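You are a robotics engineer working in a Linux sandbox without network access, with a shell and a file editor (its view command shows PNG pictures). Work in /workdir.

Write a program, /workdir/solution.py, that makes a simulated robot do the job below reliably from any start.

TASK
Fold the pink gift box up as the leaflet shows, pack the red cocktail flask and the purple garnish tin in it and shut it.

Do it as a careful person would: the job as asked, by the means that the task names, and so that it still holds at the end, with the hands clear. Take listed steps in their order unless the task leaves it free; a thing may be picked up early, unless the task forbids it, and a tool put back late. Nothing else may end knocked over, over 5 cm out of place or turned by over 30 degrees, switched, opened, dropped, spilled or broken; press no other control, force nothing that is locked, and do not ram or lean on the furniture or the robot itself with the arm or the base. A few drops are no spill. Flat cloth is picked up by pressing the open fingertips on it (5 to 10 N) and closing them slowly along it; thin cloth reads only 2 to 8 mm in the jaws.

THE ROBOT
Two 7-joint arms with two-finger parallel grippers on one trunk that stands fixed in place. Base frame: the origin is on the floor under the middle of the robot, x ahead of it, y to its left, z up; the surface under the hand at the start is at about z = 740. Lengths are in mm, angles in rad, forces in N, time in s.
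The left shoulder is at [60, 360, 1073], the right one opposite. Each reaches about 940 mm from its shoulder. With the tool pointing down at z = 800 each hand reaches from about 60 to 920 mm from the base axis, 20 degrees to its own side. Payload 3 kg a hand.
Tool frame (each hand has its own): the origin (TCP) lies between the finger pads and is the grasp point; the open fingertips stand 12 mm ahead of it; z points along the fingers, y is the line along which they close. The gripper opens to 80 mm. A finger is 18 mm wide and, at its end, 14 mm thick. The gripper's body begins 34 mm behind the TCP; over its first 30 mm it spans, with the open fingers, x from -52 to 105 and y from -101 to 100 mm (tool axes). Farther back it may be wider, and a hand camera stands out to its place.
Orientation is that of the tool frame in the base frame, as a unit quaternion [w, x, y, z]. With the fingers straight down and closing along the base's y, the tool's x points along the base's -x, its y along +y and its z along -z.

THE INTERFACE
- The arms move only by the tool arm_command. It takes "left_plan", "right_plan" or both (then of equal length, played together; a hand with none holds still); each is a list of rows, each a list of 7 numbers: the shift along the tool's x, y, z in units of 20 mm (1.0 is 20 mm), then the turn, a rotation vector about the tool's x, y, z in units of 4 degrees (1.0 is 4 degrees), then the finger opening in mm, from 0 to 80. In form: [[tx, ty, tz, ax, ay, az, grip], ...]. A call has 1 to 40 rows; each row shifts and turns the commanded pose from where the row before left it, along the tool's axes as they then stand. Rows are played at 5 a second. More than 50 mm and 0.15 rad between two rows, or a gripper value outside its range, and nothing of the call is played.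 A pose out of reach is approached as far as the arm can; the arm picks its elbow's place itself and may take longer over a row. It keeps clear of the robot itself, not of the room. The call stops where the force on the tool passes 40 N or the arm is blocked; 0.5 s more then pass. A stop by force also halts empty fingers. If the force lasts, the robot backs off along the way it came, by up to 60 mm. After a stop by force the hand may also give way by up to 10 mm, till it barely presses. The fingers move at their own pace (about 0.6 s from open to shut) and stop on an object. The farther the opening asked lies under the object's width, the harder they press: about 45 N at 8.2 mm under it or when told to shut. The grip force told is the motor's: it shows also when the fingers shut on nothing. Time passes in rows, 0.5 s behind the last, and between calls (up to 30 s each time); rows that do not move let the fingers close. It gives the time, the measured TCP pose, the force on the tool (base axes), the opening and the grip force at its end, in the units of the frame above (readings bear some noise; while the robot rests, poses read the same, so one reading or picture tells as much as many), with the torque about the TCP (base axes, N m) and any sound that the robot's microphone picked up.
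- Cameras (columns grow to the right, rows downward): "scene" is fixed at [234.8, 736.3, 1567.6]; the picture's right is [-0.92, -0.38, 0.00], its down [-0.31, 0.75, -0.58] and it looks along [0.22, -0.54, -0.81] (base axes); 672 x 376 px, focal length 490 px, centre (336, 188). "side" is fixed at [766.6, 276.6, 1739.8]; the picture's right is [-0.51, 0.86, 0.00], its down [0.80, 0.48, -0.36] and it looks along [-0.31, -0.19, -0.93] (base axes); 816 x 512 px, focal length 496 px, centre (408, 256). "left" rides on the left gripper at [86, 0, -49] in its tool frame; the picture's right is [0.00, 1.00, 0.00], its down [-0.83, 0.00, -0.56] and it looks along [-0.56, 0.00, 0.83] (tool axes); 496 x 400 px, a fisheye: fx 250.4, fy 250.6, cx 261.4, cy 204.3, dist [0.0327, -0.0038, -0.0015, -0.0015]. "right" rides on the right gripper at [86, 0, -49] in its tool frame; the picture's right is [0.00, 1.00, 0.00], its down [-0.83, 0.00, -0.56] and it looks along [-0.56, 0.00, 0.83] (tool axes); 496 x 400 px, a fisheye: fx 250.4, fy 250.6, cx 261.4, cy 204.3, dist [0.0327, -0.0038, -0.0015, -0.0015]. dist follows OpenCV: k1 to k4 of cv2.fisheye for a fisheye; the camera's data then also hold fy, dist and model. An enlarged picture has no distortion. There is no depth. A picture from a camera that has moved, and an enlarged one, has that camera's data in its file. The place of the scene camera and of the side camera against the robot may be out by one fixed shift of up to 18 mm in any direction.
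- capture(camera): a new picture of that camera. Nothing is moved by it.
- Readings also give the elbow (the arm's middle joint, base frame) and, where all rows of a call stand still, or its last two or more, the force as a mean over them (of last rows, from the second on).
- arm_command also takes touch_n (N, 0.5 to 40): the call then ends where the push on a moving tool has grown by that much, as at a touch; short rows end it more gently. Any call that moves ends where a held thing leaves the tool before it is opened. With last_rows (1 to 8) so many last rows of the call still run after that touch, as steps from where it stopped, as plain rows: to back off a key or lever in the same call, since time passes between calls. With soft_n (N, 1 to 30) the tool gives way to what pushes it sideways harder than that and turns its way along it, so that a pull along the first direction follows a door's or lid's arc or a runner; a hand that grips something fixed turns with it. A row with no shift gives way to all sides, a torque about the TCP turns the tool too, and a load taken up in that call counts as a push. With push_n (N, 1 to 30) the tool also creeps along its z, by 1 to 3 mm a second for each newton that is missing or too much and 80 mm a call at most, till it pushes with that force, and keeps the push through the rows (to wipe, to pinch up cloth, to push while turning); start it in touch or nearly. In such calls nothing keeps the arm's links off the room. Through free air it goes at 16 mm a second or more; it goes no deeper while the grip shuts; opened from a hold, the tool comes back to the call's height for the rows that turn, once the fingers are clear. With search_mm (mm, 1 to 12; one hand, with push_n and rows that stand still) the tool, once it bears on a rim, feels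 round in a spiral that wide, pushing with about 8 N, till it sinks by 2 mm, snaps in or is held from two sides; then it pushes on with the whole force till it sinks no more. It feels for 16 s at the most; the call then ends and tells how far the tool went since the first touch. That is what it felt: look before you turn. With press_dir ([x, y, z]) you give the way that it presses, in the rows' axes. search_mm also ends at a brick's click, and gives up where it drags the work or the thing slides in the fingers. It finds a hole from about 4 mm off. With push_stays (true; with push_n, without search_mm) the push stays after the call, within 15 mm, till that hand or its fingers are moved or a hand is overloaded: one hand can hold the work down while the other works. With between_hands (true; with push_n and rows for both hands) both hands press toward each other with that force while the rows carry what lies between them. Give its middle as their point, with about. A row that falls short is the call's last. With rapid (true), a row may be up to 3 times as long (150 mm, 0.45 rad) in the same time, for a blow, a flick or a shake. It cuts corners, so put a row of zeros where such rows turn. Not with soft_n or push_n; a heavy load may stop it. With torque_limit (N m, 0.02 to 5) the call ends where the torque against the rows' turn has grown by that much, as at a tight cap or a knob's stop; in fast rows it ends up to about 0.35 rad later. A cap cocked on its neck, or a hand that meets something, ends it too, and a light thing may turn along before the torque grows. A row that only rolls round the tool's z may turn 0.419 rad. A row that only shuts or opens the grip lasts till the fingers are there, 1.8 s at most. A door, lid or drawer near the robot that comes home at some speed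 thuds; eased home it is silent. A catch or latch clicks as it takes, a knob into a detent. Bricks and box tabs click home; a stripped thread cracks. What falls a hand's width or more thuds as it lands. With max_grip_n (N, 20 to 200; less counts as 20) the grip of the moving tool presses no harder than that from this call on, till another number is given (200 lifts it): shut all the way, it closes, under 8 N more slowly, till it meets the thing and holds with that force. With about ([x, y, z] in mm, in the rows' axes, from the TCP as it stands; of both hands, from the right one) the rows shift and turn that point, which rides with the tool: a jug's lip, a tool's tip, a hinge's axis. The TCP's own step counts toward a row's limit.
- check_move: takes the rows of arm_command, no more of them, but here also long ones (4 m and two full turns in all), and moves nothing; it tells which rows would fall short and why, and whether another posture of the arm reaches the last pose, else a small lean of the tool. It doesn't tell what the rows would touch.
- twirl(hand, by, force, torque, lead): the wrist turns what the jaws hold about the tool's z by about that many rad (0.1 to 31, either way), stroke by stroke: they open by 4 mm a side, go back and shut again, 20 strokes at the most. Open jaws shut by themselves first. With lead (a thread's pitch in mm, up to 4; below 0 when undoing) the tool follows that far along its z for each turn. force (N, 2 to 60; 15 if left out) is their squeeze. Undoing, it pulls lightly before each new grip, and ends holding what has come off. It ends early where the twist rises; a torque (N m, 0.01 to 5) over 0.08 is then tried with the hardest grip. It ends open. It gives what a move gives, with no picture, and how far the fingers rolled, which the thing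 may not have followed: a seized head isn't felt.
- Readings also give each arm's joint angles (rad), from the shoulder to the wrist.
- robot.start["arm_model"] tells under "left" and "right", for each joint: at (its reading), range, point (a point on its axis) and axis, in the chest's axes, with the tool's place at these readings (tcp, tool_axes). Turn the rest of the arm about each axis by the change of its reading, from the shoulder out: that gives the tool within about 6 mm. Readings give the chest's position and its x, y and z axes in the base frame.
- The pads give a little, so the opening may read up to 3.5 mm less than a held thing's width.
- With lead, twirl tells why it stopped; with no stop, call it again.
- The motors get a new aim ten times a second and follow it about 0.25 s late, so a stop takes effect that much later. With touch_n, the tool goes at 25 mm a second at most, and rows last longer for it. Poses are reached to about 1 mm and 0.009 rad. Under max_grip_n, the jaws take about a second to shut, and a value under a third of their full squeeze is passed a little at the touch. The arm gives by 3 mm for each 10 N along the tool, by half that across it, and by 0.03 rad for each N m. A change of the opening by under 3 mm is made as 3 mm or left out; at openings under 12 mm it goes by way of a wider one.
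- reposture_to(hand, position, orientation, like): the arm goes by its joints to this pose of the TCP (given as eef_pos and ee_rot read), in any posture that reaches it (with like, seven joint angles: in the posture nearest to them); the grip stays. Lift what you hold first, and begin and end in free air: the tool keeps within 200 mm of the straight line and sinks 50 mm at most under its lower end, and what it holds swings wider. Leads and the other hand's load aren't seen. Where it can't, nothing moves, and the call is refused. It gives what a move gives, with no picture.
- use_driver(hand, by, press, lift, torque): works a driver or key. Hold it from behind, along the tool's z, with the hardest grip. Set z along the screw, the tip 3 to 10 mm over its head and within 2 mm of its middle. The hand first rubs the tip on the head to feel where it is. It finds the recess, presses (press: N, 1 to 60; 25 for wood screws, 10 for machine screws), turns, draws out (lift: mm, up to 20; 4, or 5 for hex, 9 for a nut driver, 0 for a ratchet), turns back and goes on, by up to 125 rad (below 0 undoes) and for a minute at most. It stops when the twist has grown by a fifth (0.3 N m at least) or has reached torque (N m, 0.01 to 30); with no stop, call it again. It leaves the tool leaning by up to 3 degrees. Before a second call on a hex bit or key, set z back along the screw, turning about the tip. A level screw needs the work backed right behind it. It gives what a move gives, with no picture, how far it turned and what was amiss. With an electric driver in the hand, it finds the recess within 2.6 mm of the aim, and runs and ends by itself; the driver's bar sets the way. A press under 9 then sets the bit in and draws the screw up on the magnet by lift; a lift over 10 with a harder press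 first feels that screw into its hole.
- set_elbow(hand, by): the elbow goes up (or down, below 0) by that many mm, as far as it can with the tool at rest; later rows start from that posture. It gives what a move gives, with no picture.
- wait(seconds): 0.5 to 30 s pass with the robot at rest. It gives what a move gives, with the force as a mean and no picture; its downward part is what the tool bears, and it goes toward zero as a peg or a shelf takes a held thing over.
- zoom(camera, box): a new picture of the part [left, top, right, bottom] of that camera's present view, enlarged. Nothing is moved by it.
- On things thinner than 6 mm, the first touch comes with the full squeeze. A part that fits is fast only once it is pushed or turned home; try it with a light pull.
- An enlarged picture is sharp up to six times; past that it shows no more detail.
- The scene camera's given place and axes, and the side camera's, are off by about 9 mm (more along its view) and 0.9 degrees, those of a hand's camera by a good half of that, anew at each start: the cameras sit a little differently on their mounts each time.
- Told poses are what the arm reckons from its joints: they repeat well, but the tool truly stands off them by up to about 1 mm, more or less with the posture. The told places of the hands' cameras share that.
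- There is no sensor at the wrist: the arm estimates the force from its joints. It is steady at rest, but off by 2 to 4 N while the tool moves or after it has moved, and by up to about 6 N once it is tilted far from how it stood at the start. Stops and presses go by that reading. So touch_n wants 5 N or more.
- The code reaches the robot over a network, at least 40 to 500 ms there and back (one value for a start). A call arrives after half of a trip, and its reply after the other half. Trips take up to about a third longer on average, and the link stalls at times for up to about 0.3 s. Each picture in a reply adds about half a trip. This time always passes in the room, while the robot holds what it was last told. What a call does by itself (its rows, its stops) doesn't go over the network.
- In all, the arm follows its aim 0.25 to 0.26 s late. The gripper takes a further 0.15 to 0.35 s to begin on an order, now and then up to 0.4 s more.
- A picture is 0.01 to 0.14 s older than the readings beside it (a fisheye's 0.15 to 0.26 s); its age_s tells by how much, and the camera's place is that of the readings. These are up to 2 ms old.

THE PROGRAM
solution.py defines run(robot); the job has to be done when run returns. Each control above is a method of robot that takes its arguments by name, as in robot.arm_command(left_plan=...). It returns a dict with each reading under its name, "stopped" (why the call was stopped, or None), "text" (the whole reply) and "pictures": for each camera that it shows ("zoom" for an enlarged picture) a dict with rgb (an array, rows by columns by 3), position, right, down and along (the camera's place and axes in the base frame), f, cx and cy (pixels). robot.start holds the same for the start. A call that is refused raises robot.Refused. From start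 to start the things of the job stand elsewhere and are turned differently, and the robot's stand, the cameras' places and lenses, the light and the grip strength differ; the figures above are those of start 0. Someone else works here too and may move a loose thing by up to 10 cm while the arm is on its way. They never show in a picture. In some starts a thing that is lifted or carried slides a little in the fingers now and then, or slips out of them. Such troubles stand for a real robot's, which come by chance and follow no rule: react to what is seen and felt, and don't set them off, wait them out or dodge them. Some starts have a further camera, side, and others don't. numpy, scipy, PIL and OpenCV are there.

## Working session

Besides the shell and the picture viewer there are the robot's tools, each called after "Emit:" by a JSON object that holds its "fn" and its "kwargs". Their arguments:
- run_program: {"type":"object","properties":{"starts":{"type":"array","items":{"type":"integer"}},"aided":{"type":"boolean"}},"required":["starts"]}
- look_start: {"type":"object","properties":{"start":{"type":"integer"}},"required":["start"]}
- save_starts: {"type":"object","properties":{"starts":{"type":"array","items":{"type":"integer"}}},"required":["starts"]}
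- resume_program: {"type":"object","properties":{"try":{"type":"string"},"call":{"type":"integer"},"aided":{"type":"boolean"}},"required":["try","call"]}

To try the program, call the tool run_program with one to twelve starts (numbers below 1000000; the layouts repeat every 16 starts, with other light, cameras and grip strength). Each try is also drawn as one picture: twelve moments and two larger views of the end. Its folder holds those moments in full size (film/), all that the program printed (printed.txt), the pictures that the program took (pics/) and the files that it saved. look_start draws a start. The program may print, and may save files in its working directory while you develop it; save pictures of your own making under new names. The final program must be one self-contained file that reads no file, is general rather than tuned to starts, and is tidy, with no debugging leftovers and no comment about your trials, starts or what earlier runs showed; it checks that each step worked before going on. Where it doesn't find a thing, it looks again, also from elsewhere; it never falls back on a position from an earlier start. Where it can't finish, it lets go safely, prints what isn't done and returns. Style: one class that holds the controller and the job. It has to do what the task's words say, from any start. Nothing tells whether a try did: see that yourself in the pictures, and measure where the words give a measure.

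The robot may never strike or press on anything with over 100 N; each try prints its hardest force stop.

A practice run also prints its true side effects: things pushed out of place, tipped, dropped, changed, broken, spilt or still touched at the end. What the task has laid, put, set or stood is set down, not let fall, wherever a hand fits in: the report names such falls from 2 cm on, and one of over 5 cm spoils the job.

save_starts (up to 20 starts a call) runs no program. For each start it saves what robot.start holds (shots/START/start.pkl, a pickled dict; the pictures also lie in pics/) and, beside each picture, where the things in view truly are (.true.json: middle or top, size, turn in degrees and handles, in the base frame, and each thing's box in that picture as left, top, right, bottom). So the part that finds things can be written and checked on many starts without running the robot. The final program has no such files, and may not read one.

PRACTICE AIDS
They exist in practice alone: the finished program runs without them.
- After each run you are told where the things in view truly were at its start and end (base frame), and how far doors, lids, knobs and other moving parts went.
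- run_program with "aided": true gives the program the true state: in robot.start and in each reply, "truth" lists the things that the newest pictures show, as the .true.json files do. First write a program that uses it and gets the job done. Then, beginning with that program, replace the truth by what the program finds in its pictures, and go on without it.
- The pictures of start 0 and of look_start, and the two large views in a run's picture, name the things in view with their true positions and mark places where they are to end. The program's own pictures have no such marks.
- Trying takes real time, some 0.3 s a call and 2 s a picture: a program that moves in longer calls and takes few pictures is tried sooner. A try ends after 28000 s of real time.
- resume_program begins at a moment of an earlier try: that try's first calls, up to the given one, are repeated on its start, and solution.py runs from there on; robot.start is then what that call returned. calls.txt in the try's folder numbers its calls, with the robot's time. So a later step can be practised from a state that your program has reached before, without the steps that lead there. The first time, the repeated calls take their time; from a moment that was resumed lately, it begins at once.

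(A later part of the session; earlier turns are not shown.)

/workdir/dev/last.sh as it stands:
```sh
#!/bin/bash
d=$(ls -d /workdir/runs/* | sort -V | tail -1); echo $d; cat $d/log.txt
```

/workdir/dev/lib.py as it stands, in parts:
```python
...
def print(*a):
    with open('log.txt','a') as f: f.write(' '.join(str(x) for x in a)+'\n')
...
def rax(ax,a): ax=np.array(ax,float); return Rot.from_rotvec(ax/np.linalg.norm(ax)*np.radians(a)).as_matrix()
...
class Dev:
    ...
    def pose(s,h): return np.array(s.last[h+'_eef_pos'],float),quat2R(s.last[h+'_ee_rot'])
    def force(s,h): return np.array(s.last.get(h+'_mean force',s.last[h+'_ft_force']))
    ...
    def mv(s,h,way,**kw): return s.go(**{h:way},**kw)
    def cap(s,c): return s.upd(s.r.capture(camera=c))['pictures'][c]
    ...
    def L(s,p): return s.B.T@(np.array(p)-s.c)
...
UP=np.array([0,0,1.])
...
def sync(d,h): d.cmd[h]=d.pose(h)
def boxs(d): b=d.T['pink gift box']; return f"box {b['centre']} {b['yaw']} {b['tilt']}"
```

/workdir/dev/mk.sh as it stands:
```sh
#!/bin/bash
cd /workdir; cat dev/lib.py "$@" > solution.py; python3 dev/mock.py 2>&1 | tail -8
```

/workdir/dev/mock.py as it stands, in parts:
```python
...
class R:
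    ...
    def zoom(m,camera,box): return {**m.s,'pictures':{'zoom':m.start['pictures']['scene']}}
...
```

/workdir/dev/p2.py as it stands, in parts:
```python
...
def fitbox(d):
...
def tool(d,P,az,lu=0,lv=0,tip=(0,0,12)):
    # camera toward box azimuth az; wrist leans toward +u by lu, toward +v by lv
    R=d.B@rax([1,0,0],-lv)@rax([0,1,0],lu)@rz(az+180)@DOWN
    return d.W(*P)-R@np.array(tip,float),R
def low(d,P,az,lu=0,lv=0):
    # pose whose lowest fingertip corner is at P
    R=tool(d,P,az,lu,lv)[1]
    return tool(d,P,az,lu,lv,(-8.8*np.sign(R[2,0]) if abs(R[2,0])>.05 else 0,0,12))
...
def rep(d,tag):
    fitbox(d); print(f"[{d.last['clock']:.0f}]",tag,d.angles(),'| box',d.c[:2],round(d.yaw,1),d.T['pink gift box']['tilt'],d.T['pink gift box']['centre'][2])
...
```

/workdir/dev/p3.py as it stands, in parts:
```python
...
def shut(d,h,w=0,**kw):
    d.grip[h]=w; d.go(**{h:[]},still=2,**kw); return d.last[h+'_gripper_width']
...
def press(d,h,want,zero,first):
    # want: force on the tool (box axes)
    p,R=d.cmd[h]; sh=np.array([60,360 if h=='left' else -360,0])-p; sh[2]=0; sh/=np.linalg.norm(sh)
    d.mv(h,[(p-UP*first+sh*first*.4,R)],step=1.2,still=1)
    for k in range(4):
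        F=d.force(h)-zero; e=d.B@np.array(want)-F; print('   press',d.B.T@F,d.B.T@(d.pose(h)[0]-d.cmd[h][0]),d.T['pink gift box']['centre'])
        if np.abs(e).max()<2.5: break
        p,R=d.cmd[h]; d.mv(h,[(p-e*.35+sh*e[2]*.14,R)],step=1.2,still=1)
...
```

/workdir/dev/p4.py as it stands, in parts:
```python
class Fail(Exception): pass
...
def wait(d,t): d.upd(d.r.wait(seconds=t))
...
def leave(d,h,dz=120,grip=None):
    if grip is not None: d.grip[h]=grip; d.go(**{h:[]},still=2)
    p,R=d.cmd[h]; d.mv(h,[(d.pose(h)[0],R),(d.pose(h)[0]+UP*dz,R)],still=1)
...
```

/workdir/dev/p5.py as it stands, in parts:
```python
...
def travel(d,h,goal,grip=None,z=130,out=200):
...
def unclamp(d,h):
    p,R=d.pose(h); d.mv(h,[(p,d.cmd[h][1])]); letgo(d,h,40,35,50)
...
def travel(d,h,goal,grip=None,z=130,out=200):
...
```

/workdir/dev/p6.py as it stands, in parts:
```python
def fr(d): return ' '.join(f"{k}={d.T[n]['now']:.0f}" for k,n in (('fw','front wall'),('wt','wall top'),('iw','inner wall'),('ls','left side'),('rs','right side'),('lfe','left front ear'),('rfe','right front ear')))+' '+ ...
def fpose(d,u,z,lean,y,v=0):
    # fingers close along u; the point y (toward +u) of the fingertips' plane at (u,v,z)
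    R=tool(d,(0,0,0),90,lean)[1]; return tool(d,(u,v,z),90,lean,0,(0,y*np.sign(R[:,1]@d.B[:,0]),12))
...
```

Emit:
{"fn": "resume_program", "kwargs": {"try": "031_start10", "call": 120, "aided": true}}

```text
start 10: the program ran to its end; ended at 292 s after 15 calls; force stops 0; side effects: none; picture: runs/032_start10/film.png
truly, at the start (base frame, mm): pink gift box middle [651.0, 149.0, 741.0], turned -165.0 degrees; red cocktail flask middle [637.0, -246.0, 749.0], turned -106.0 degrees; pink gift box inside top [651.0, 147.0, 743.0], turned -165.0 degrees; purple garnish tin middle [806.0, -267.0, 748.0], turned 112.0 degrees; pink gift box right front ear middle [524.0, 226.0, 741.0], turned to -0.0 degrees (shut 90.0, open 0.0); pink gift box wall top middle [615.0, 282.0, 741.0], turned to -0.0 degrees (shut 90.0, open 0.0); pink gift box front wall middle [623.0, 253.0, 741.0], turned to -0.0 degrees (shut 90.0, open 0.0); pink gift box inner wall middle [607.0, 311.0, 741.0], turned to -0.0 degrees (shut 90.0, open 0.0); pink gift box right side middle [551.0, 122.0, 741.0], turned to -0.0 degrees (shut 90.0, open 0.0); pink gift box left front ear middle [723.0, 279.0, 741.0], turned to -0.0 degrees (shut 90.0, open 0.0); pink gift box right lid wing middle [617.0, -82.0, 741.0], turned to 0.0 degrees (shut 90.0, open 0.0); pink gift box lid flap middle [731.0, -150.0, 741.0], turned to 0.0 degrees (shut 90.0, open 0.0); pink gift box left side middle [751.0, 176.0, 741.0], turned to -0.0 degrees (shut 90.0, open 0.0); pink gift box right back ear middle [579.0, 18.0, 741.0], turned to 0.0 degrees (shut 90.0, open 0.0); pink gift box lid middle [706.0, -55.0, 741.0], turned to 0.0 degrees (shut 90.0, open 0.0); pink gift box back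 wall middle [679.0, 44.0, 741.0], turned to -0.0 degrees (shut 90.0, open 0.0)
truly, at the end (base frame, mm): pink gift box middle [557.0, 191.0, 742.0], turned 180.0 degrees; red cocktail flask middle [637.0, -246.0, 749.0], turned -106.0 degrees; pink gift box inside top [557.0, 189.0, 743.0], turned 180.0 degrees; purple garnish tin middle [806.0, -267.0, 748.0], turned 112.0 degrees; pink gift box right back ear middle [502.0, 111.0, 775.0], turned to 86.3 degrees (shut 90.0, open 0.0); pink gift box left back ear middle [610.0, 106.0, 773.0], turned to 78.5 degrees (shut 90.0, open 0.0); pink gift box left side middle [638.0, 190.0, 768.0], turned to 80.3 degrees (shut 90.0, open 0.0); pink gift box inner wall middle [558.0, 281.0, 804.0], turned to 41.7 degrees (shut 90.0, open 0.0); pink gift box right side middle [474.0, 191.0, 767.0], turned to 74.9 degrees (shut 90.0, open 0.0); pink gift box back wall middle [557.0, 82.0, 742.0], turned to -0.0 degrees (shut 90.0, open 0.0); pink gift box right front ear middle [502.0, 271.0, 775.0], turned to 85.7 degrees (shut 90.0, open 0.0); pink gift box left front ear middle [610.0, 272.0, 773.0], turned to 83.0 degrees (shut 90.0, open 0.0); pink gift box wall top middle [558.0, 304.0, 787.0], turned to 54.8 degrees (shut 90.0, open 0.0); pink gift box front wall middle [558.0, 289.0, 763.0], turned to 52.0 degrees (shut 90.0, open 0.0); pink gift box lid middle [557.0, -21.0, 741.0], turned to 0.0 degrees (shut 90.0, open 0.0); pink gift box right lid wing middle [464.0, -24.0, 742.0], turned to 0.1 degrees (shut 90.0, open 0.0)
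truly, parts that move: pink gift box right front ear turns from 90 (shut) to 0 (open) degrees: -0 at the start, -0 to 107.1 on the way, 85.7 at the end; pink gift box wall top turns from 90 (shut) to 0 (open) degrees: -0 at the start, -0.4 to 97.8 on the way, 54.8 at the end; pink gift box front wall turns from 90 (shut) to 0 (open) degrees: -0 at the start, -2.1 to 91.1 on the way, 52 at the end; pink gift box inner wall turns from 90 (shut) to 0 (open) degrees: -0 at the start, -0.3 to 67.2 on the way, 41.7 at the end; pink gift box right side turns from 90 (shut) to 0 (open) degrees: -0 at the start, -0 to 91.3 on the way, 74.9 at the end; pink gift box left front ear turns from 90 (shut) to 0 (open) degrees: -0 at the start, -0 to 103.6 on the way, 83 at the end; pink gift box right lid wing turns from 90 (shut) to 0 (open) degrees: 0 at the start, 0 to 0.1 on the way, 0.1 at the end; pink gift box lid flap turns from 90 (shut) to 0 (open) degrees: 0 at the start, 0 to 0 on the way, 0 at the end
```

```bash
cd /workdir && dev/last.sh; tail -1 runs/032*/calls.txt; ls runs/032*/pics | grep png
```

```text
/workdir/runs/032_start10
[270] start bw=0 fw=89 iw=65 lbe=78 lfe=90 ls=90 l=-0 rbe=86 rfe=90 rlw=0 rs=90 wt=96 | box [556.4 188.9] 89.4 0 742.0
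[270]  | l [75.6  0.6 42.5] err[0. 0. 0.] F[ 2.7 -0.7  8.2] g16.6 | r [-52.3  76.9  35.1] err[0. 0. 0.] F[-1.6  0.5  8.8] g2.6
shut fw=89 wt=94 iw=66 ls=90 rs=90 lfe=90 rfe=90 box [557.0, 189.0, 741.0] 179.0 0 [ 4.5 11.3 29.1] 17.9 21.0
shut fw=89 wt=94 iw=67 ls=90 rs=90 lfe=90 rfe=90 box [557.0, 189.0, 741.0] 179.0 0 [-1.6  8.7 27.8] 17.6 34.5
open fw=87 wt=78 iw=62 ls=88 rs=90 lfe=89 rfe=90 box [556.0, 191.0, 741.0] -180.0 0
[277] end bw=0 fw=52 iw=42 lbe=78 lfe=83 ls=80 l=0 rbe=86 rfe=87 rlw=0 rs=90 wt=55 | box [556.2 189.9] 90.0 0 742.0
[292] free bw=-0 fw=52 iw=42 lbe=78 lfe=83 llw=0 ls=80 l=0 lf=0 rbe=86 rfe=86 rlw=0 rs=75 wt=55 | box [557.2 190.6] 89.9 0 742.0
135 292.1 s wait
157_left.png
161_zoom.png
164_left.png
172_right.png
```

```bash
cd /workdir && python3 -c "
from PIL import Image
ims=[Image.open('runs/032_start10/pics/'+n) for n in ('161_zoom.png','172_right.png')]
W=sum(i.width for i in ims); o=Image.new('RGB',(W,496)); x=0
for i in ims: o.paste(i,(x,0)); x+=i.width
o.save('dev/a.png')"
```

```text
(no output)
```

View /workdir/dev/a.png

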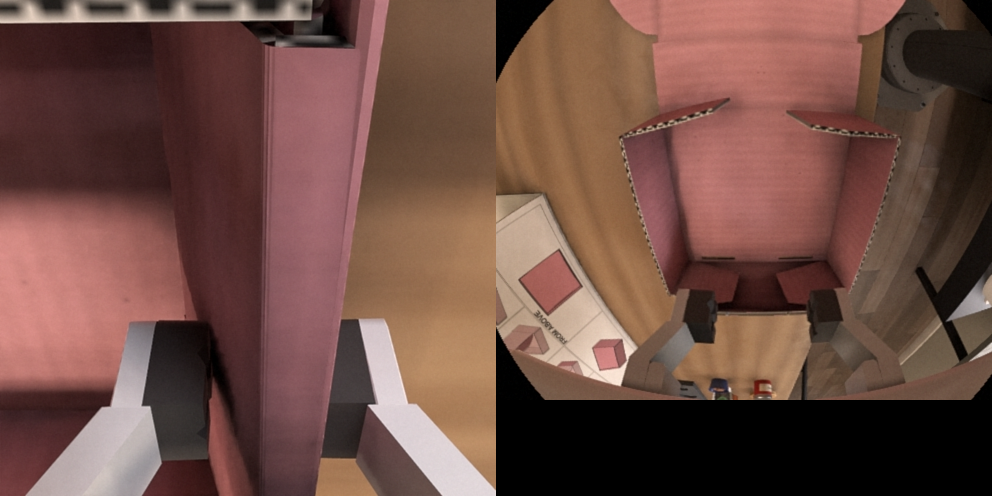

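```bash
cd /workdir && tail -21 runs/031*/calls.txt | tr '\n' ';'; cat >> dev/p6.py <<'E'
def trymv(d,h,way,**k):
    for i in range(4):
        try: return d.mv(h,way,**k)
        except Fail as e:
            if 'left the tool' not in str(e): raise
            way=way[-1:]
def roll(d,h='left'):
    fitbox(d)
    def at(f,lean,w=None,gap=0,rho=28):
        t,l=np.radians([f,lean]); b=np.radians(min(92,.72*f)); H=np.array([81.5-6.8*np.sin(b),54.5+6.8*np.cos(b)]); n=np.array([np.cos(t),np.sin(t)]); e=np.array([-np.sin(t),np.cos(t)]); k=np.array([np.cos(l),-np.sin(l)])
        P=H+e*rho+n*(1.4+14.3*max(0,n@k))
        w=w or (np.array([83+gap,55])-P)@k
        return (*fpose(d,*P,lean,-w/2),float(w))
    w=55; travel(d,h,fpose(d,178,60,20,-w/2-14.3),w)
    d.mv(h,[fpose(d,u,z,20,-w/2-14.3) for u,z in ((150,66),(120,80),(95,90))]+[at(f,20,w,rho=r) for f,r in ((0,36),(20,32),(40,30),(60,28),(80,28),(100,32))],step=12,still=1); print(0,fr(d))
    for f,lean,gap,rho in ((115,16,3,38),(130,12,1,41),(145,7,0,42),(155,3,0,42),(163,0,0,42),(171,0,0,42)):
        q=at(f,lean,None,gap,rho); trymv(d,h,[q],step=6,still=3); print(f,round(q[2]),fr(d),d.B.T@d.force(h),d.last[h+'_gripper_width'],d.last[h+'_finger_force'])
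    trymv(d,h,[(*fpose(d,78.1,14.5,0,0),0)],step=6,still=3); print('shut',fr(d),d.B.T@d.force(h),d.last[h+'_gripper_width'],d.last[h+'_finger_force'])
    shut(d,h,40); print('open',fr(d))
E
cat > dev/e17.py <<'E'
def run(robot):
    d=Dev(robot); d.grip['right']=0; d.cap('left'); rep(d,'start'); h='left'
    try:
        roll(d); leave(d,'left',100); d.cap('left'); rep(d,'end')
        unclamp(d,'right'); d.mv('left',[tool(d,(250,30,140),90)]); d.mv('right',[tool(d,(-30,0,130),180)]); d.cap('right'); wait(d,5); rep(d,'free')
    except Fail as e: print('FAIL',e)
E
dev/mk.sh dev/p2.py dev/p3.py dev/p4.py dev/p5.py dev/p6.py dev/e17.py
```

```text
100 230.4 s capture;101 230.6 s capture;102 230.7 s check_move;103 234.7 s arm_command;104 236.5 s arm_command;105 238.4 s arm_command;106 240.4 s arm_command;107 243.2 s arm_command;108 248.8 s wait;109 250.6 s arm_command;110 250.7 s check_move;111 252.5 s arm_command;112 255.5 s arm_command;113 257.5 s arm_command;114 259.5 s arm_command;115 261.3 s arm_command;116 263.0 s arm_command;117 264.6 s arm_command;118 266.0 s arm_command;119 267.4 s arm_command;120 269.8 s arm_command;mock ok 16 30
```

Emit:
{"fn": "resume_program", "kwargs": {"try": "031_start10", "call": 109, "aided": true}}

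```text
start 10: the program ran to its end; ended at 263 s after 7 calls; force stops 1, the hardest at 40 N; side effects: gift box front is still touched; gift box inner is still touched; gift box right side is still touched; picture: runs/033_start10/film.png
truly, at the start (base frame, mm): pink gift box middle [651.0, 149.0, 741.0], turned -165.0 degrees; red cocktail flask middle [637.0, -246.0, 749.0], turned -106.0 degrees; pink gift box inside top [651.0, 147.0, 743.0], turned -165.0 degrees; purple garnish tin middle [806.0, -267.0, 748.0], turned 112.0 degrees; pink gift box right front ear middle [524.0, 226.0, 741.0], turned to -0.0 degrees (shut 90.0, open 0.0); pink gift box wall top middle [615.0, 282.0, 741.0], turned to -0.0 degrees (shut 90.0, open 0.0); pink gift box front wall middle [623.0, 253.0, 741.0], turned to -0.0 degrees (shut 90.0, open 0.0); pink gift box inner wall middle [607.0, 311.0, 741.0], turned to -0.0 degrees (shut 90.0, open 0.0); pink gift box right side middle [551.0, 122.0, 741.0], turned to -0.0 degrees (shut 90.0, open 0.0); pink gift box left front ear middle [723.0, 279.0, 741.0], turned to -0.0 degrees (shut 90.0, open 0.0); pink gift box right lid wing middle [617.0, -82.0, 741.0], turned to 0.0 degrees (shut 90.0, open 0.0); pink gift box lid flap middle [731.0, -150.0, 741.0], turned to 0.0 degrees (shut 90.0, open 0.0); pink gift box left side middle [751.0, 176.0, 741.0], turned to -0.0 degrees (shut 90.0, open 0.0); pink gift box right back ear middle [579.0, 18.0, 741.0], turned to 0.0 degrees (shut 90.0, open 0.0); pink gift box lid middle [706.0, -55.0, 741.0], turned to 0.0 degrees (shut 90.0, open 0.0); pink gift box back wall middle [679.0, 44.0, 741.0], turned to -0.0 degrees (shut 90.0, open 0.0)
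truly, at the end (base frame, mm): pink gift box middle [558.0, 189.0, 741.0], turned 179.0 degrees; red cocktail flask middle [637.0, -246.0, 749.0], turned -106.0 degrees; pink gift box inside top [558.0, 187.0, 743.0], turned 179.0 degrees; purple garnish tin middle [806.0, -267.0, 748.0], turned 112.0 degrees; pink gift box inner wall middle [558.0, 250.0, 782.0], turned to 108.1 degrees (shut 90.0, open 0.0); pink gift box wall top middle [559.0, 270.0, 798.0], turned to 27.1 degrees (shut 90.0, open 0.0); pink gift box front wall middle [559.0, 271.0, 768.0], turned to 89.1 degrees (shut 90.0, open 0.0); pink gift box right back ear middle [509.0, 109.0, 768.0], turned to 86.3 degrees (shut 90.0, open 0.0); pink gift box right front ear middle [511.0, 268.0, 768.0], turned to 89.6 degrees (shut 90.0, open 0.0); pink gift box left front ear middle [609.0, 267.0, 771.0], turned to 89.5 degrees (shut 90.0, open 0.0); pink gift box right side middle [481.0, 190.0, 768.0], turned to 89.8 degrees (shut 90.0, open 0.0); pink gift box back wall middle [556.0, 81.0, 741.0], turned to 0.0 degrees (shut 90.0, open 0.0); pink gift box left side middle [637.0, 188.0, 768.0], turned to 83.8 degrees (shut 90.0, open 0.0); pink gift box left back ear middle [608.0, 104.0, 771.0], turned to 78.5 degrees (shut 90.0, open 0.0); pink gift box right lid wing middle [463.0, -25.0, 742.0], turned to 0.1 degrees (shut 90.0, open 0.0); pink gift box lid middle [555.0, -22.0, 742.0], turned to -0.0 degrees (shut 90.0, open 0.0)
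truly, parts that move: pink gift box right front ear turns from 90 (shut) to 0 (open) degrees: -0 at the start, -0 to 112.2 on the way, 89.6 at the end; pink gift box wall top turns from 90 (shut) to 0 (open) degrees: -0 at the start, -0.4 to 27.1 on the way, 27.1 at the end; pink gift box front wall turns from 90 (shut) to 0 (open) degrees: -0 at the start, -2.1 to 91.3 on the way, 89.1 at the end; pink gift box inner wall turns from 90 (shut) to 0 (open) degrees: -0 at the start, -0.3 to 108.1 on the way, 108.1 at the end; pink gift box right side turns from 90 (shut) to 0 (open) degrees: -0 at the start, -0 to 91.3 on the way, 89.8 at the end; pink gift box left front ear turns from 90 (shut) to 0 (open) degrees: -0 at the start, -0 to 94.1 on the way, 89.5 at the end; pink gift box right lid wing turns from 90 (shut) to 0 (open) degrees: 0 at the start, 0 to 0.1 on the way, 0.1 at the end; pink gift box lid flap turns from 90 (shut) to 0 (open) degrees: 0 at the start, 0 to 0 on the way, 0 at the end
```

```bash
cd /workdir && dev/last.sh; tail -1 runs/033*/calls.txt; ls runs/033*/pics | grep png
```

```text
/workdir/runs/033_start10
[251] start bw=0 fw=50 iw=1 lbe=78 lfe=83 ls=77 l=-0 rbe=86 rfe=87 rlw=0 rs=90 wt=1 | box [555.7 190.7] 89.9 0 741.0
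0 fw=91 wt=18 iw=76 ls=79 rs=90 lfe=94 rfe=112 box [557.0, 190.0, 741.0] 179.0 0
115 41 fw=91 wt=18 iw=92 ls=81 rs=90 lfe=92 rfe=100 box [557.0, 189.0, 741.0] 179.0 0 [11.3  1.5 22. ] 41.0 2.4
130 35 fw=91 wt=21 iw=102 ls=82 rs=90 lfe=92 rfe=96 box [557.0, 189.0, 741.0] 179.0 0 [12.3  4.  31.8] 37.1 10.0
  STOP stopped in row 5 (left hand): the force on the tool passed its limit at 40 N (the readings are from after the stop); the commanded pose is now the measured one
FAIL stopped in row 5 (left hand): the force on the tool passed its limit at 40 N (the readings are from after the stop); the commanded pose is now the measured one
116 262.6 s arm_command
145_left.png
```

```bash
cd /workdir
cat >> dev/p6.py <<'E'
def roll(d,h='left'):
    fitbox(d)
    def at(b,i,rho,lean,w=None,gap=0):
        t,l,b=np.radians([b+i,lean,b]); H=np.array([81.5-6.8*np.sin(b),54.5+6.8*np.cos(b)]); n=np.array([np.cos(t),np.sin(t)]); e=np.array([-np.sin(t),np.cos(t)]); k=np.array([np.cos(l),-np.sin(l)])
        P=H+e*rho+n*1.4+(14.3*k if n@k>.1 else 0)
        w=w or (np.array([83+gap,55])-P)@k
        return (*fpose(d,*P,lean,-w/2),float(w))
    w=55; travel(d,h,fpose(d,178,60,20,-w/2-14.3),w)
    d.mv(h,[fpose(d,u,z,20,-w/2-14.3) for u,z in ((150,66),(120,74),(95,75))]+[at(0,0,14,20,w)],step=12)
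    d.mv(h,[at(b,i,r,20,w) for b,i,r in ((15,8,14),(30,10,15),(45,10,19))],step=3,still=1); print(0,fr(d),d.B.T@d.force(h))
    d.mv(h,[at(b,i,r,20,w) for b,i,r in ((58,12,28),(72,12,26),(85,15,32))],step=5,still=1); print(1,fr(d),d.B.T@d.force(h))
    for b,i,rho,lean,gap in ((92,23,38,16,3),(92,38,41,12,1),(92,53,42,7,0),(92,63,42,3,0),(92,71,42,0,0),(90,81,42,0,0)):
        q=at(b,i,rho,lean,None,gap); trymv(d,h,[q],step=6,still=3); print(b+i,round(q[2]),fr(d),d.B.T@d.force(h),d.last[h+'_gripper_width'],d.last[h+'_finger_force'])
    trymv(d,h,[(*fpose(d,78.1,14.5,0,0),0)],step=6,still=3); print('shut',fr(d),d.B.T@d.force(h),d.last[h+'_gripper_width'],d.last[h+'_finger_force'])
    shut(d,h,40); print('open',fr(d))
E
dev/mk.sh dev/p2.py dev/p3.py dev/p4.py dev/p5.py dev/p6.py dev/e17.py
```

```text
mock ok 18 34
```

Emit:
{"fn": "resume_program", "kwargs": {"try": "031_start10", "call": 109, "aided": true}}

```text
start 10: the program ran to its end; ended at 291 s after 25 calls; force stops 0; side effects: none; picture: runs/034_start10/film.png
truly, at the start (base frame, mm): pink gift box middle [651.0, 149.0, 741.0], turned -165.0 degrees; red cocktail flask middle [637.0, -246.0, 749.0], turned -106.0 degrees; pink gift box inside top [651.0, 147.0, 743.0], turned -165.0 degrees; purple garnish tin middle [806.0, -267.0, 748.0], turned 112.0 degrees; pink gift box right front ear middle [524.0, 226.0, 741.0], turned to -0.0 degrees (shut 90.0, open 0.0); pink gift box wall top middle [615.0, 282.0, 741.0], turned to -0.0 degrees (shut 90.0, open 0.0); pink gift box front wall middle [623.0, 253.0, 741.0], turned to -0.0 degrees (shut 90.0, open 0.0); pink gift box inner wall middle [607.0, 311.0, 741.0], turned to -0.0 degrees (shut 90.0, open 0.0);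 pink gift box right side middle [551.0, 122.0, 741.0], turned to -0.0 degrees (shut 90.0, open 0.0); pink gift box left front ear middle [723.0, 279.0, 741.0], turned to -0.0 degrees (shut 90.0, open 0.0); pink gift box right lid wing middle [617.0, -82.0, 741.0], turned to 0.0 degrees (shut 90.0, open 0.0); pink gift box lid flap middle [731.0, -150.0, 741.0], turned to 0.0 degrees (shut 90.0, open 0.0); pink gift box left side middle [751.0, 176.0, 741.0], turned to -0.0 degrees (shut 90.0, open 0.0); pink gift box right back ear middle [579.0, 18.0, 741.0], turned to 0.0 degrees (shut 90.0, open 0.0); pink gift box lid middle [706.0, -55.0, 741.0], turned to 0.0 degrees (shut 90.0, open 0.0); pink gift box back wall middle [679.0, 44.0, 741.0], turned to -0.0 degrees (shut 90.0, open 0.0)
truly, at the end (base frame, mm): pink gift box middle [557.0, 184.0, 741.0], turned 179.0 degrees; red cocktail flask middle [637.0, -246.0, 749.0], turned -106.0 degrees; pink gift box inside top [557.0, 182.0, 743.0], turned 179.0 degrees; purple garnish tin middle [806.0, -267.0, 748.0], turned 112.0 degrees; pink gift box right back ear middle [509.0, 104.0, 768.0], turned to 86.3 degrees (shut 90.0, open 0.0); pink gift box left back ear middle [604.0, 99.0, 769.0], turned to 78.5 degrees (shut 90.0, open 0.0); pink gift box wall top middle [558.0, 262.0, 795.0], turned to 79.3 degrees (shut 90.0, open 0.0); pink gift box left side middle [634.0, 183.0, 768.0], turned to 88.7 degrees (shut 90.0, open 0.0); pink gift box right side middle [480.0, 184.0, 768.0], turned to 89.8 degrees (shut 90.0, open 0.0); pink gift box inner wall middle [558.0, 258.0, 770.0], turned to 99.8 degrees (shut 90.0, open 0.0); pink gift box front wall middle [558.0, 265.0, 768.0], turned to 89.6 degrees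 (shut 90.0, open 0.0); pink gift box back wall middle [556.0, 75.0, 741.0], turned to 0.0 degrees (shut 90.0, open 0.0); pink gift box left front ear middle [606.0, 261.0, 769.0], turned to 89.6 degrees (shut 90.0, open 0.0); pink gift box right front ear middle [511.0, 263.0, 768.0], turned to 89.6 degrees (shut 90.0, open 0.0); pink gift box lid middle [555.0, -28.0, 741.0], turned to -0.0 degrees (shut 90.0, open 0.0); pink gift box left lid wing middle [647.0, -32.0, 742.0], turned to 0.0 degrees (shut 90.0, open 0.0)
truly, parts that move: pink gift box right front ear turns from 90 (shut) to 0 (open) degrees: -0 at the start, -0 to 111 on the way, 89.6 at the end; pink gift box wall top turns from 90 (shut) to 0 (open) degrees: -0 at the start, -0 to 97.8 on the way, 79.3 at the end; pink gift box front wall turns from 90 (shut) to 0 (open) degrees: -0 at the start, -0 to 91.3 on the way, 89.6 at the end; pink gift box inner wall turns from 90 (shut) to 0 (open) degrees: -0 at the start, -0 to 106.5 on the way, 99.8 at the end; pink gift box right side turns from 90 (shut) to 0 (open) degrees: -0 at the start, -0 to 90.1 on the way, 89.8 at the end; pink gift box left front ear turns from 90 (shut) to 0 (open) degrees: -0 at the start, -0 to 101.5 on the way, 89.6 at the end; pink gift box right lid wing turns from 90 (shut) to 0 (open) degrees: 0 at the start, 0 to 0.1 on the way, 0.1 at the end; pink gift box lid flap turns from 90 (shut) to 0 (open) degrees: 0 at the start, 0 to 0 on the way, 0 at the end
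```

```bash
cd /workdir && dev/last.sh; tail -1 runs/034*/calls.txt; ls runs/034*/pics | grep png
```

```text
/workdir/runs/034_start10
[251] start bw=0 fw=50 iw=1 lbe=78 lfe=83 ls=77 l=-0 rbe=86 rfe=87 rlw=0 rs=90 wt=1 | box [555.7 190.7] 89.9 0 741.0
0 fw=91 wt=30 iw=10 ls=77 rs=90 lfe=96 rfe=111 box [557.0, 188.0, 742.0] 179.0 0 [ 7.4 -2.8 -0.5]
1 fw=91 wt=64 iw=33 ls=86 rs=90 lfe=102 rfe=106 box [557.0, 188.0, 741.0] 179.0 0 [ 6.3 -0.8 10.2]
115 40 fw=90 wt=82 iw=34 ls=88 rs=90 lfe=94 rfe=92 box [557.0, 189.0, 741.0] 179.0 0 [7.2 0.3 6.1] 41.3 3.0
  STOP stopped in row 4 (left hand): the held thing left the tool; the commanded pose is now the measured one
130 35 fw=90 wt=96 iw=37 ls=90 rs=90 lfe=90 rfe=90 box [557.0, 186.0, 741.0] 179.0 0 [ 8.7 -1.2  6.1] 36.5 3.6
  STOP stopped in row 3 (left hand): the held thing left the tool; the commanded pose is now the measured one
145 29 fw=90 wt=98 iw=52 ls=90 rs=90 lfe=90 rfe=90 box [557.0, 186.0, 741.0] 179.0 0 [ 2.3 -0.2  6.6] 28.2 2.8
155 25 fw=90 wt=98 iw=60 ls=90 rs=90 lfe=90 rfe=90 box [556.0, 188.0, 741.0] 180.0 0 [-3.   0.3  2.8] 25.6 1.7
163 22 fw=89 wt=97 iw=62 ls=90 rs=90 lfe=90 rfe=90 box [556.0, 189.0, 741.0] 180.0 0 [-5.6 -0.3  7.3] 23.4 7.4
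171 16 fw=89 wt=90 iw=73 ls=89 rs=90 lfe=90 rfe=90 box [556.0, 189.0, 741.0] 180.0 0 [-7.7  0.8 12.4] 20.8 18.6
shut fw=90 wt=74 iw=106 ls=88 rs=90 lfe=90 rfe=90 box [556.0, 189.0, 742.0] 180.0 0 [-5.6  2.1 11.1] 9.0 35.1
open fw=90 wt=78 iw=101 ls=89 rs=90 lfe=90 rfe=90 box [557.0, 187.0, 742.0] 179.0 0
[279] end bw=-0 fw=90 iw=100 lbe=78 lfe=90 ls=89 l=-0 rbe=86 rfe=90 rlw=0 rs=90 wt=79 | box [556.4 186.9] 89.4 0 742.0
[291] free bw=0 fw=90 iw=100 lbe=78 lfe=90 llw=0 ls=89 l=-0 rbe=86 rfe=90 rlw=0 rs=90 wt=79 | box [556.9 183.6] 89.5 0 741.0
134 291.4 s wait
146_left.png
165_left.png
171_right.png
```

```bash
cd /workdir && tail -16 runs/034*/calls.txt | tr '\n' ';'; cat > dev/e18.py <<'E'
def snd(d): return [l for l in d.last['text'].split('\n') if 'sound' in l or 'click' in l]+[k for k in d.last if 'sound' in k]
def run(robot):
    d=Dev(robot); d.cap('left'); rep(d,'start'); h='left'
    try:
        d.mv('right',[tool(d,(-200,60,140),180)])
        travel(d,h,tool(d,(76,0,64),90),0); z0=d.force(h)
        for z in (56,53,50,47,44):
            d.mv(h,[tool(d,(76,0,z),90)],step=2,still=1); print(z,fr(d),d.B.T@(d.force(h)-z0),snd(d))
        d.mv(h,[tool(d,(76,0,100),90)]); print('off',fr(d)); wait(d,5); print('off',fr(d))
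        d.mv(h,[tool(d,(40,0,70),90)]); d.zoom('left',[160,150,360,350]); print(d.last['text'])
    except Fail as e: print('FAIL',e)
E
dev/mk.sh dev/p2.py dev/p3.py dev/p4.py dev/p5.py dev/p6.py dev/e18.py
```

```text
119 268.0 s arm_command;120 269.4 s arm_command;121 270.8 s arm_command;122 272.2 s arm_command;123 273.6 s arm_command;124 275.1 s arm_command;125 277.5 s arm_command;126 279.1 s arm_command;127 279.2 s capture;128 280.0 s arm_command;129 281.6 s arm_command;130 282.9 s arm_command;131 284.5 s arm_command;132 285.7 s arm_command;133 285.8 s capture;134 291.4 s wait;mock ok 9 15
```

Emit:
{"fn": "resume_program", "kwargs": {"try": "034_start10", "call": 134, "aided": true}}

```text
start 10: the program ran to its end; ended at 310 s after 13 calls; force stops 0; side effects: none; picture: runs/035_start10/film.png
truly, at the start (base frame, mm): pink gift box middle [651.0, 149.0, 741.0], turned -165.0 degrees; red cocktail flask middle [637.0, -246.0, 749.0], turned -106.0 degrees; pink gift box inside top [651.0, 147.0, 743.0], turned -165.0 degrees; purple garnish tin middle [806.0, -267.0, 748.0], turned 112.0 degrees; pink gift box right front ear middle [524.0, 226.0, 741.0], turned to -0.0 degrees (shut 90.0, open 0.0); pink gift box wall top middle [615.0, 282.0, 741.0], turned to -0.0 degrees (shut 90.0, open 0.0); pink gift box front wall middle [623.0, 253.0, 741.0], turned to -0.0 degrees (shut 90.0, open 0.0); pink gift box inner wall middle [607.0, 311.0, 741.0], turned to -0.0 degrees (shut 90.0, open 0.0); pink gift box right side middle [551.0, 122.0, 741.0], turned to -0.0 degrees (shut 90.0, open 0.0); pink gift box left front ear middle [723.0, 279.0, 741.0], turned to -0.0 degrees (shut 90.0, open 0.0); pink gift box right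 lid wing middle [617.0, -82.0, 741.0], turned to 0.0 degrees (shut 90.0, open 0.0); pink gift box lid flap middle [731.0, -150.0, 741.0], turned to 0.0 degrees (shut 90.0, open 0.0); pink gift box left side middle [751.0, 176.0, 741.0], turned to -0.0 degrees (shut 90.0, open 0.0); pink gift box right back ear middle [579.0, 18.0, 741.0], turned to 0.0 degrees (shut 90.0, open 0.0); pink gift box lid middle [706.0, -55.0, 741.0], turned to 0.0 degrees (shut 90.0, open 0.0); pink gift box back wall middle [679.0, 44.0, 741.0], turned to -0.0 degrees (shut 90.0, open 0.0)
truly, at the end (base frame, mm): pink gift box middle [557.0, 183.0, 742.0], turned 179.0 degrees; red cocktail flask middle [637.0, -246.0, 749.0], turned -106.0 degrees; pink gift box inside top [557.0, 182.0, 743.0], turned 179.0 degrees; purple garnish tin middle [806.0, -267.0, 748.0], turned 112.0 degrees; pink gift box wall top middle [558.0, 262.0, 794.0], turned to 92.8 degrees (shut 90.0, open 0.0); pink gift box inner wall middle [558.0, 258.0, 768.0], turned to 86.4 degrees (shut 90.0, open 0.0); pink gift box front wall middle [558.0, 265.0, 768.0], turned to 89.5 degrees (shut 90.0, open 0.0); pink gift box right front ear middle [511.0, 262.0, 768.0], turned to 89.6 degrees (shut 90.0, open 0.0); pink gift box right side middle [480.0, 184.0, 768.0], turned to 89.6 degrees (shut 90.0, open 0.0); pink gift box left side middle [634.0, 183.0, 768.0], turned to 89.6 degrees (shut 90.0, open 0.0); pink gift box right back ear middle [509.0, 104.0, 768.0], turned to 86.3 degrees (shut 90.0, open 0.0); pink gift box left back ear middle [604.0, 99.0, 768.0], turned to 78.5 degrees (shut 90.0, open 0.0); pink gift box right lid wing middle [462.0, -30.0, 742.0], turned to 0.1 degrees (shut 90.0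, open 0.0); pink gift box lid middle [555.0, -28.0, 741.0], turned to 0.0 degrees (shut 90.0, open 0.0); pink gift box back wall middle [556.0, 75.0, 742.0], turned to -0.0 degrees (shut 90.0, open 0.0); pink gift box lid flap middle [554.0, -126.0, 742.0], turned to 0.0 degrees (shut 90.0, open 0.0)
truly, parts that move: pink gift box right front ear turns from 90 (shut) to 0 (open) degrees: -0 at the start, -0 to 111 on the way, 89.6 at the end; pink gift box wall top turns from 90 (shut) to 0 (open) degrees: -0 at the start, -0 to 97.8 on the way, 92.8 at the end; pink gift box front wall turns from 90 (shut) to 0 (open) degrees: -0 at the start, -0 to 91.3 on the way, 89.5 at the end; pink gift box inner wall turns from 90 (shut) to 0 (open) degrees: -0 at the start, -0 to 106.5 on the way, 86.4 at the end; pink gift box right side turns from 90 (shut) to 0 (open) degrees: -0 at the start, -0 to 90.1 on the way, 89.6 at the end; pink gift box left front ear turns from 90 (shut) to 0 (open) degrees: -0 at the start, -0 to 101.5 on the way, 89.6 at the end; pink gift box right lid wing turns from 90 (shut) to 0 (open) degrees: 0 at the start, 0 to 0.1 on the way, 0.1 at the end; pink gift box lid flap turns from 90 (shut) to 0 (open) degrees: 0 at the start, 0 to 0 on the way, 0 at the end
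```

```bash
cd /workdir && dev/last.sh | cut -c1-200 | grep -v "^left_\|^right_\|^chest"; tail -1 runs/035*/calls.txt; ls runs/035*/pics | grep png
```

```text
/workdir/runs/035_start10
[291] start bw=0 fw=90 iw=100 lbe=78 lfe=90 llw=0 ls=89 l=-0 rbe=86 rfe=90 rs=90 wt=79 | box [556.9 183.6] 89.5 0 741.0
  NOTE heard: click, click
56 fw=90 wt=80 iw=99 ls=89 rs=90 lfe=90 rfe=90 box [557.0, 184.0, 741.0] 179.0 0 [0.9 1.8 4.9] ['heard: click, click']
53 fw=90 wt=82 iw=97 ls=89 rs=90 lfe=90 rfe=90 box [557.0, 184.0, 741.0] 179.0 0 [ 0.8  4.1 13. ] []
50 fw=90 wt=88 iw=92 ls=89 rs=90 lfe=91 rfe=90 box [557.0, 184.0, 741.0] 179.0 0 [-0.5  5.9 18.8] []
47 fw=90 wt=90 iw=89 ls=89 rs=90 lfe=90 rfe=90 box [557.0, 184.0, 741.0] 179.0 0 [ 0.4  8.1 26.7] []
44 fw=90 wt=93 iw=86 ls=90 rs=90 lfe=90 rfe=90 box [557.0, 184.0, 741.0] 179.0 0 [ 1.   9.4 32.1] []
off fw=90 wt=93 iw=86 ls=90 rs=90 lfe=90 rfe=90 box [557.0, 183.0, 742.0] 179.0 0
off fw=90 wt=93 iw=86 ls=90 rs=90 lfe=90 rfe=90 box [557.0, 183.0, 742.0] 179.0 0
clock: 309.8
left joints allow a turn about the tool's z of: [4.712, -2.443]
147 309.9 s zoom
174_left.png
188_zoom.png
```

```bash
cd /workdir
cat > dev/p7.py <<'E'
def prise(d,h,name,H,n,L,az,top,dwell,over=5.5,w=24,lift=7,sw=3.,first=1,slide=0,w2=None):
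    fitbox(d); H=np.array([*H,0.]); N=np.array([*n,0.]); E=np.cross(N,UP)*first; R0=tool(d,H,az)[1]
    sx=-np.sign(R0[:,0]@d.B@N); sy=np.sign(R0[:,1]@d.B@E); s=w/2+7
    def at(which,r,z,roll,yaw):
        R=rax(d.B@np.cross(E,-N),yaw)@rax(d.B@np.cross(E,UP),roll)@R0
        return d.W(*(H+N*r+UP*z+E*s*which))-R@np.array([8.8*sx,s*sy*which,12]),R
    def where(which):
        p,R=d.pose(h); q=d.L(p+R@np.array([8.8*sx,s*sy*which,12]))-H; return np.array([q@N,q[2]])
    travel(d,h,at(1,L+4,6,-1,sw),w); sync(d,h)
    d.mv(h,[at(1,L+4,-1.5,-1,sw)],step=1.3); z0=where(1)[1]; F=d.B.T@d.force(h)
    d.mv(h,[at(1,L+4,z0+.3,-1,sw)]+[at(1,r,z0+.3,-1,sw) for r in np.arange(L+3,L-over-.1,-1)]); print(name,'table',round(z0,1),F,'edge',where(1),d.B.T@d.force(h))
    roll=np.degrees(np.arcsin((lift-1)/(2*s))); r1=np.sqrt(L*L-lift*lift)-over
    way=[at(1,L-over,z0+lift/2,roll/2-.5,sw),at(1,r1,z0+lift,roll,sw),at(1,r1,z0+lift,roll,0),at(-1,r1,z0+1.5,roll,-sw)]
    zt=.62*L; gap=lift-1
    for a in (17,25,33,41,49):
        t=np.radians(a); way.append(at(-1,(L-over)*np.cos(t),min(zt,L*np.sin(t)-gap),roll*(49-a)/40,-sw*(49-a)/40))
    d.mv(h,way); print('   ',d.T[name]['now'],where(-1),d.B.T@d.force(h),d.T['pink gift box']['centre'])
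    if d.T[name]['now']<20: raise Fail('prise')
    w2=w2 or w
    def over_(a,r=L-10):
        t=np.radians(a); k=np.clip((a-55)/40,0,1); ww=w+(w2-w)*k
        p,R=at(-1,r*np.cos(t)+1.4*np.sin(t),1.5+r*np.sin(t)-1.4*np.cos(t),0,0) if a>=90 else at(-1,L*np.cos(t)+1.4,zt+(a-49)/41*(r+1.5-zt),0,0)
        return p+d.B@E*(slide*k+(ww-w)/2),R,float(ww)
    d.mv(h,[over_(a) for a in np.linspace(56,top,int((top-56)/6)+1)],step=12,still=1); a=d.T[name]['now']; F=d.B.T@d.force(h); wait(d,dwell)
    p,R,_=over_(max(90,.5*top)); back=d.B@N*(8+L*max(0,np.cos(np.radians(.52*top))))
    d.mv(h,[over_(a) for a in np.arange(top,95,-15)]+[(p+back,R),(p+back+UP*60,R)],step=14); print('   top',top,'got',a,F,'rest',d.T[name]['now'],boxs(d))
def hold(d,h,P,az,lu=0,N=25,w=80):
    travel(d,h,low(d,(*P,8),az,lu),w); zero=d.force(h)
    d.mv(h,[low(d,(*P,2.5),az,lu)],step=1.4)
    press(d,h,N,zero)
E
cat > dev/e19.py <<'E'
def run(robot):
    d=Dev(robot); d.grip['right']=40; d.mv('left',[tool(d,(0,0,0),0)] if 0 else [(d.cmd['left'][0]+UP*60,d.cmd['left'][1])]); d.cap('right'); d.cap('scene'); rep(d,'start')
    try:
        d.mv('right',[tool(d,(-400,60,140),135)]); d.cap('right')
        hold(d,'left',(-178,50),180,35,w=0); d.cap('right')
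        prise(d,'right','left lid wing',(-222,-72.3),(0,-1),44,90,158,7,first=1,slide=30,w2=80)
        d.mv('right',[tool(d,(-400,60,140),90)]); leave(d,'left',80); d.cap('right')
        hold(d,'left',(-178,-50),180,35,w=0)
        prise(d,'right','right lid wing',(-222,72.3),(0,1),44,90,158,7,first=-1,slide=30,w2=80)
        d.mv('right',[tool(d,(-400,60,140),135)]); leave(d,'left',80); d.cap('right')
        hold(d,'left',(-178,0),180,35,w=60)
        prise(d,'right','lid flap',(-287.5,0),(-1,0),43.8,180,90,3,w=50)
        d.mv('right',[tool(d,(-380,0,140),180)]); leave(d,'left',120); d.cap('right'); rep(d,'end')
    except Fail as e: print('FAIL',e)
E
dev/mk.sh dev/p2.py dev/p3.py dev/p4.py dev/p5.py dev/p6.py dev/p7.py dev/e19.py
```

```text
mock ok 11 26
```

Emit:
{"fn": "resume_program", "kwargs": {"try": "035_start10", "call": 147, "aided": true}}

```text
start 10: the program ran to its end; ended at 416 s after 54 calls; force stops 0; side effects: none; picture: runs/036_start10/film.png
truly, at the start (base frame, mm): pink gift box middle [651.0, 149.0, 741.0], turned -165.0 degrees; red cocktail flask middle [637.0, -246.0, 749.0], turned -106.0 degrees; pink gift box inside top [651.0, 147.0, 743.0], turned -165.0 degrees; purple garnish tin middle [806.0, -267.0, 748.0], turned 112.0 degrees; pink gift box right front ear middle [524.0, 226.0, 741.0], turned to -0.0 degrees (shut 90.0, open 0.0); pink gift box wall top middle [615.0, 282.0, 741.0], turned to -0.0 degrees (shut 90.0, open 0.0); pink gift box front wall middle [623.0, 253.0, 741.0], turned to -0.0 degrees (shut 90.0, open 0.0); pink gift box inner wall middle [607.0, 311.0, 741.0], turned to -0.0 degrees (shut 90.0, open 0.0); pink gift box right side middle [551.0, 122.0, 741.0],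 turned to -0.0 degrees (shut 90.0, open 0.0); pink gift box left front ear middle [723.0, 279.0, 741.0], turned to -0.0 degrees (shut 90.0, open 0.0); pink gift box right lid wing middle [617.0, -82.0, 741.0], turned to 0.0 degrees (shut 90.0, open 0.0); pink gift box lid flap middle [731.0, -150.0, 741.0], turned to 0.0 degrees (shut 90.0, open 0.0); pink gift box left side middle [751.0, 176.0, 741.0], turned to -0.0 degrees (shut 90.0, open 0.0); pink gift box right back ear middle [579.0, 18.0, 741.0], turned to 0.0 degrees (shut 90.0, open 0.0); pink gift box lid middle [706.0, -55.0, 741.0], turned to 0.0 degrees (shut 90.0, open 0.0); pink gift box back wall middle [679.0, 44.0, 741.0], turned to -0.0 degrees (shut 90.0, open 0.0)
truly, at the end (base frame, mm): pink gift box middle [556.0, 182.0, 742.0], turned -180.0 degrees; red cocktail flask middle [637.0, -246.0, 749.0], turned -106.0 degrees; pink gift box inside top [556.0, 181.0, 743.0], turned -180.0 degrees; purple garnish tin middle [806.0, -267.0, 748.0], turned 112.0 degrees; pink gift box lid middle [557.0, -29.0, 741.0], turned to 0.1 degrees (shut 90.0, open 0.0); pink gift box right lid wing middle [485.0, -32.0, 762.0], turned to 90.2 degrees (shut 90.0, open 0.0); pink gift box left lid wing middle [631.0, -32.0, 762.0], turned to 85.3 degrees (shut 90.0, open 0.0); pink gift box left back ear middle [604.0, 101.0, 768.0], turned to 82.3 degrees (shut 90.0, open 0.0); pink gift box back wall middle [557.0, 74.0, 742.0], turned to -0.1 degrees (shut 90.0, open 0.0); pink gift box right back ear middle [509.0, 102.0, 768.0], turned to 86.2 degrees (shut 90.0, open 0.0); pink gift box lid flap middle [557.0, -120.0, 758.0], turned to 48.5 degrees (shut 90.0, open 0.0); pink gift box right side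 middle [480.0, 182.0, 768.0], turned to 89.5 degrees (shut 90.0, open 0.0); pink gift box left side middle [633.0, 183.0, 768.0], turned to 89.5 degrees (shut 90.0, open 0.0); pink gift box wall top middle [556.0, 261.0, 794.0], turned to 92.7 degrees (shut 90.0, open 0.0); pink gift box inner wall middle [556.0, 257.0, 768.0], turned to 86.5 degrees (shut 90.0, open 0.0); pink gift box front wall middle [556.0, 264.0, 768.0], turned to 89.5 degrees (shut 90.0, open 0.0)
truly, parts that move: pink gift box right front ear turns from 90 (shut) to 0 (open) degrees: -0 at the start, -0 to 90 on the way, 89.6 at the end; pink gift box wall top turns from 90 (shut) to 0 (open) degrees: -0 at the start, -0 to 92.8 on the way, 92.7 at the end; pink gift box front wall turns from 90 (shut) to 0 (open) degrees: -0 at the start, -0 to 90.5 on the way, 89.5 at the end; pink gift box inner wall turns from 90 (shut) to 0 (open) degrees: -0 at the start, -0 to 99.8 on the way, 86.5 at the end; pink gift box right side turns from 90 (shut) to 0 (open) degrees: -0 at the start, -0 to 89.8 on the way, 89.5 at the end; pink gift box left front ear turns from 90 (shut) to 0 (open) degrees: -0 at the start, -0 to 90.6 on the way, 89.6 at the end; pink gift box right lid wing turns from 90 (shut) to 0 (open) degrees: 0 at the start, -0.2 to 152.4 on the way, 90.2 at the end; pink gift box lid flap turns from 90 (shut) to 0 (open) degrees: 0 at the start, 0 to 88.1 on the way, 48.5 at the end
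```

```bash
cd /workdir && dev/last.sh | cut -c1-300; tail -1 runs/036*/calls.txt
```

```text
/workdir/runs/036_start10
[311] start bw=-0 fw=90 iw=86 lbe=78 lfe=90 ls=90 l=0 lf=0 rbe=86 rfe=90 rlw=0 rs=90 wt=93 | box [557.2 183.4] 89.4 0 742.0
   press 6 [-1.4  0.7 14.5] [-0.7 -0.6  6.5] [557.0, 183.0, 742.0]
   press 11.2 [-2.7  2.2 27.1] [-1.3 -1.6 11.6] [557.0, 183.0, 742.0]
left lid wing table 0.6 [-1.6  3.3  3.4] edge [43.3  1.8] [  0.1 -11.   -1.5]
    48.4 [29.  28.9] [-2.4 -6.2  2.4] [559.0, 183.0, 742.0]
   top 158 got 152.0 [0.8 0.4 4.6] rest 90.5 box [561.0, 181.0, 742.0] 178.0 0
   press 6 [-3.1 -1.2 12.3] [-0.1 -1.7  6.7] [561.0, 181.0, 742.0]
   press 12.4 [-3.8  0.9 25.5] [-1.  -3.2 12.9] [561.0, 181.0, 742.0]
right lid wing table -2.0 [-1.   1.2 -1.2] edge [42.8 -2.6] [-1.3 10.9  1.4]
    50.1 [27.  26.7] [ 1.3  5.3 -0.8] [561.0, 182.0, 742.0]
   top 158 got 151.7 [0.7 0.1 5. ] rest 90.2 box [557.0, 180.0, 742.0] -180.0 0
   press 6 [-0.7  0.6 11. ] [ 0.4 -2.1  6.7] [556.0, 181.0, 742.0]
   press 13.0 [-3.3  1.1 27.4] [-0.6 -3.7 13.6] [556.0, 181.0, 742.0]
lid flap table 0.4 [-1.   0.   3.7] edge [43.9  0.5] [-11.3   2.2   1.1]
    49.0 [28.7 28.6] [-9.2  2.   6.5] [556.0, 182.0, 742.0]
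   top 90 got 88.1 [-2.1 -1.2  0.2] rest 48.5 box [556.0, 182.0, 742.0] -180.0 0
[416] end bw=-0 fw=90 iw=86 lbe=82 lfe=90 llw=85 ls=90 l=0 lf=48 rbe=86 rfe=90 rlw=90 rs=90 wt=93 | box [556.4 182.4] 90.2 0 742.0
201 416.4 s capture
```

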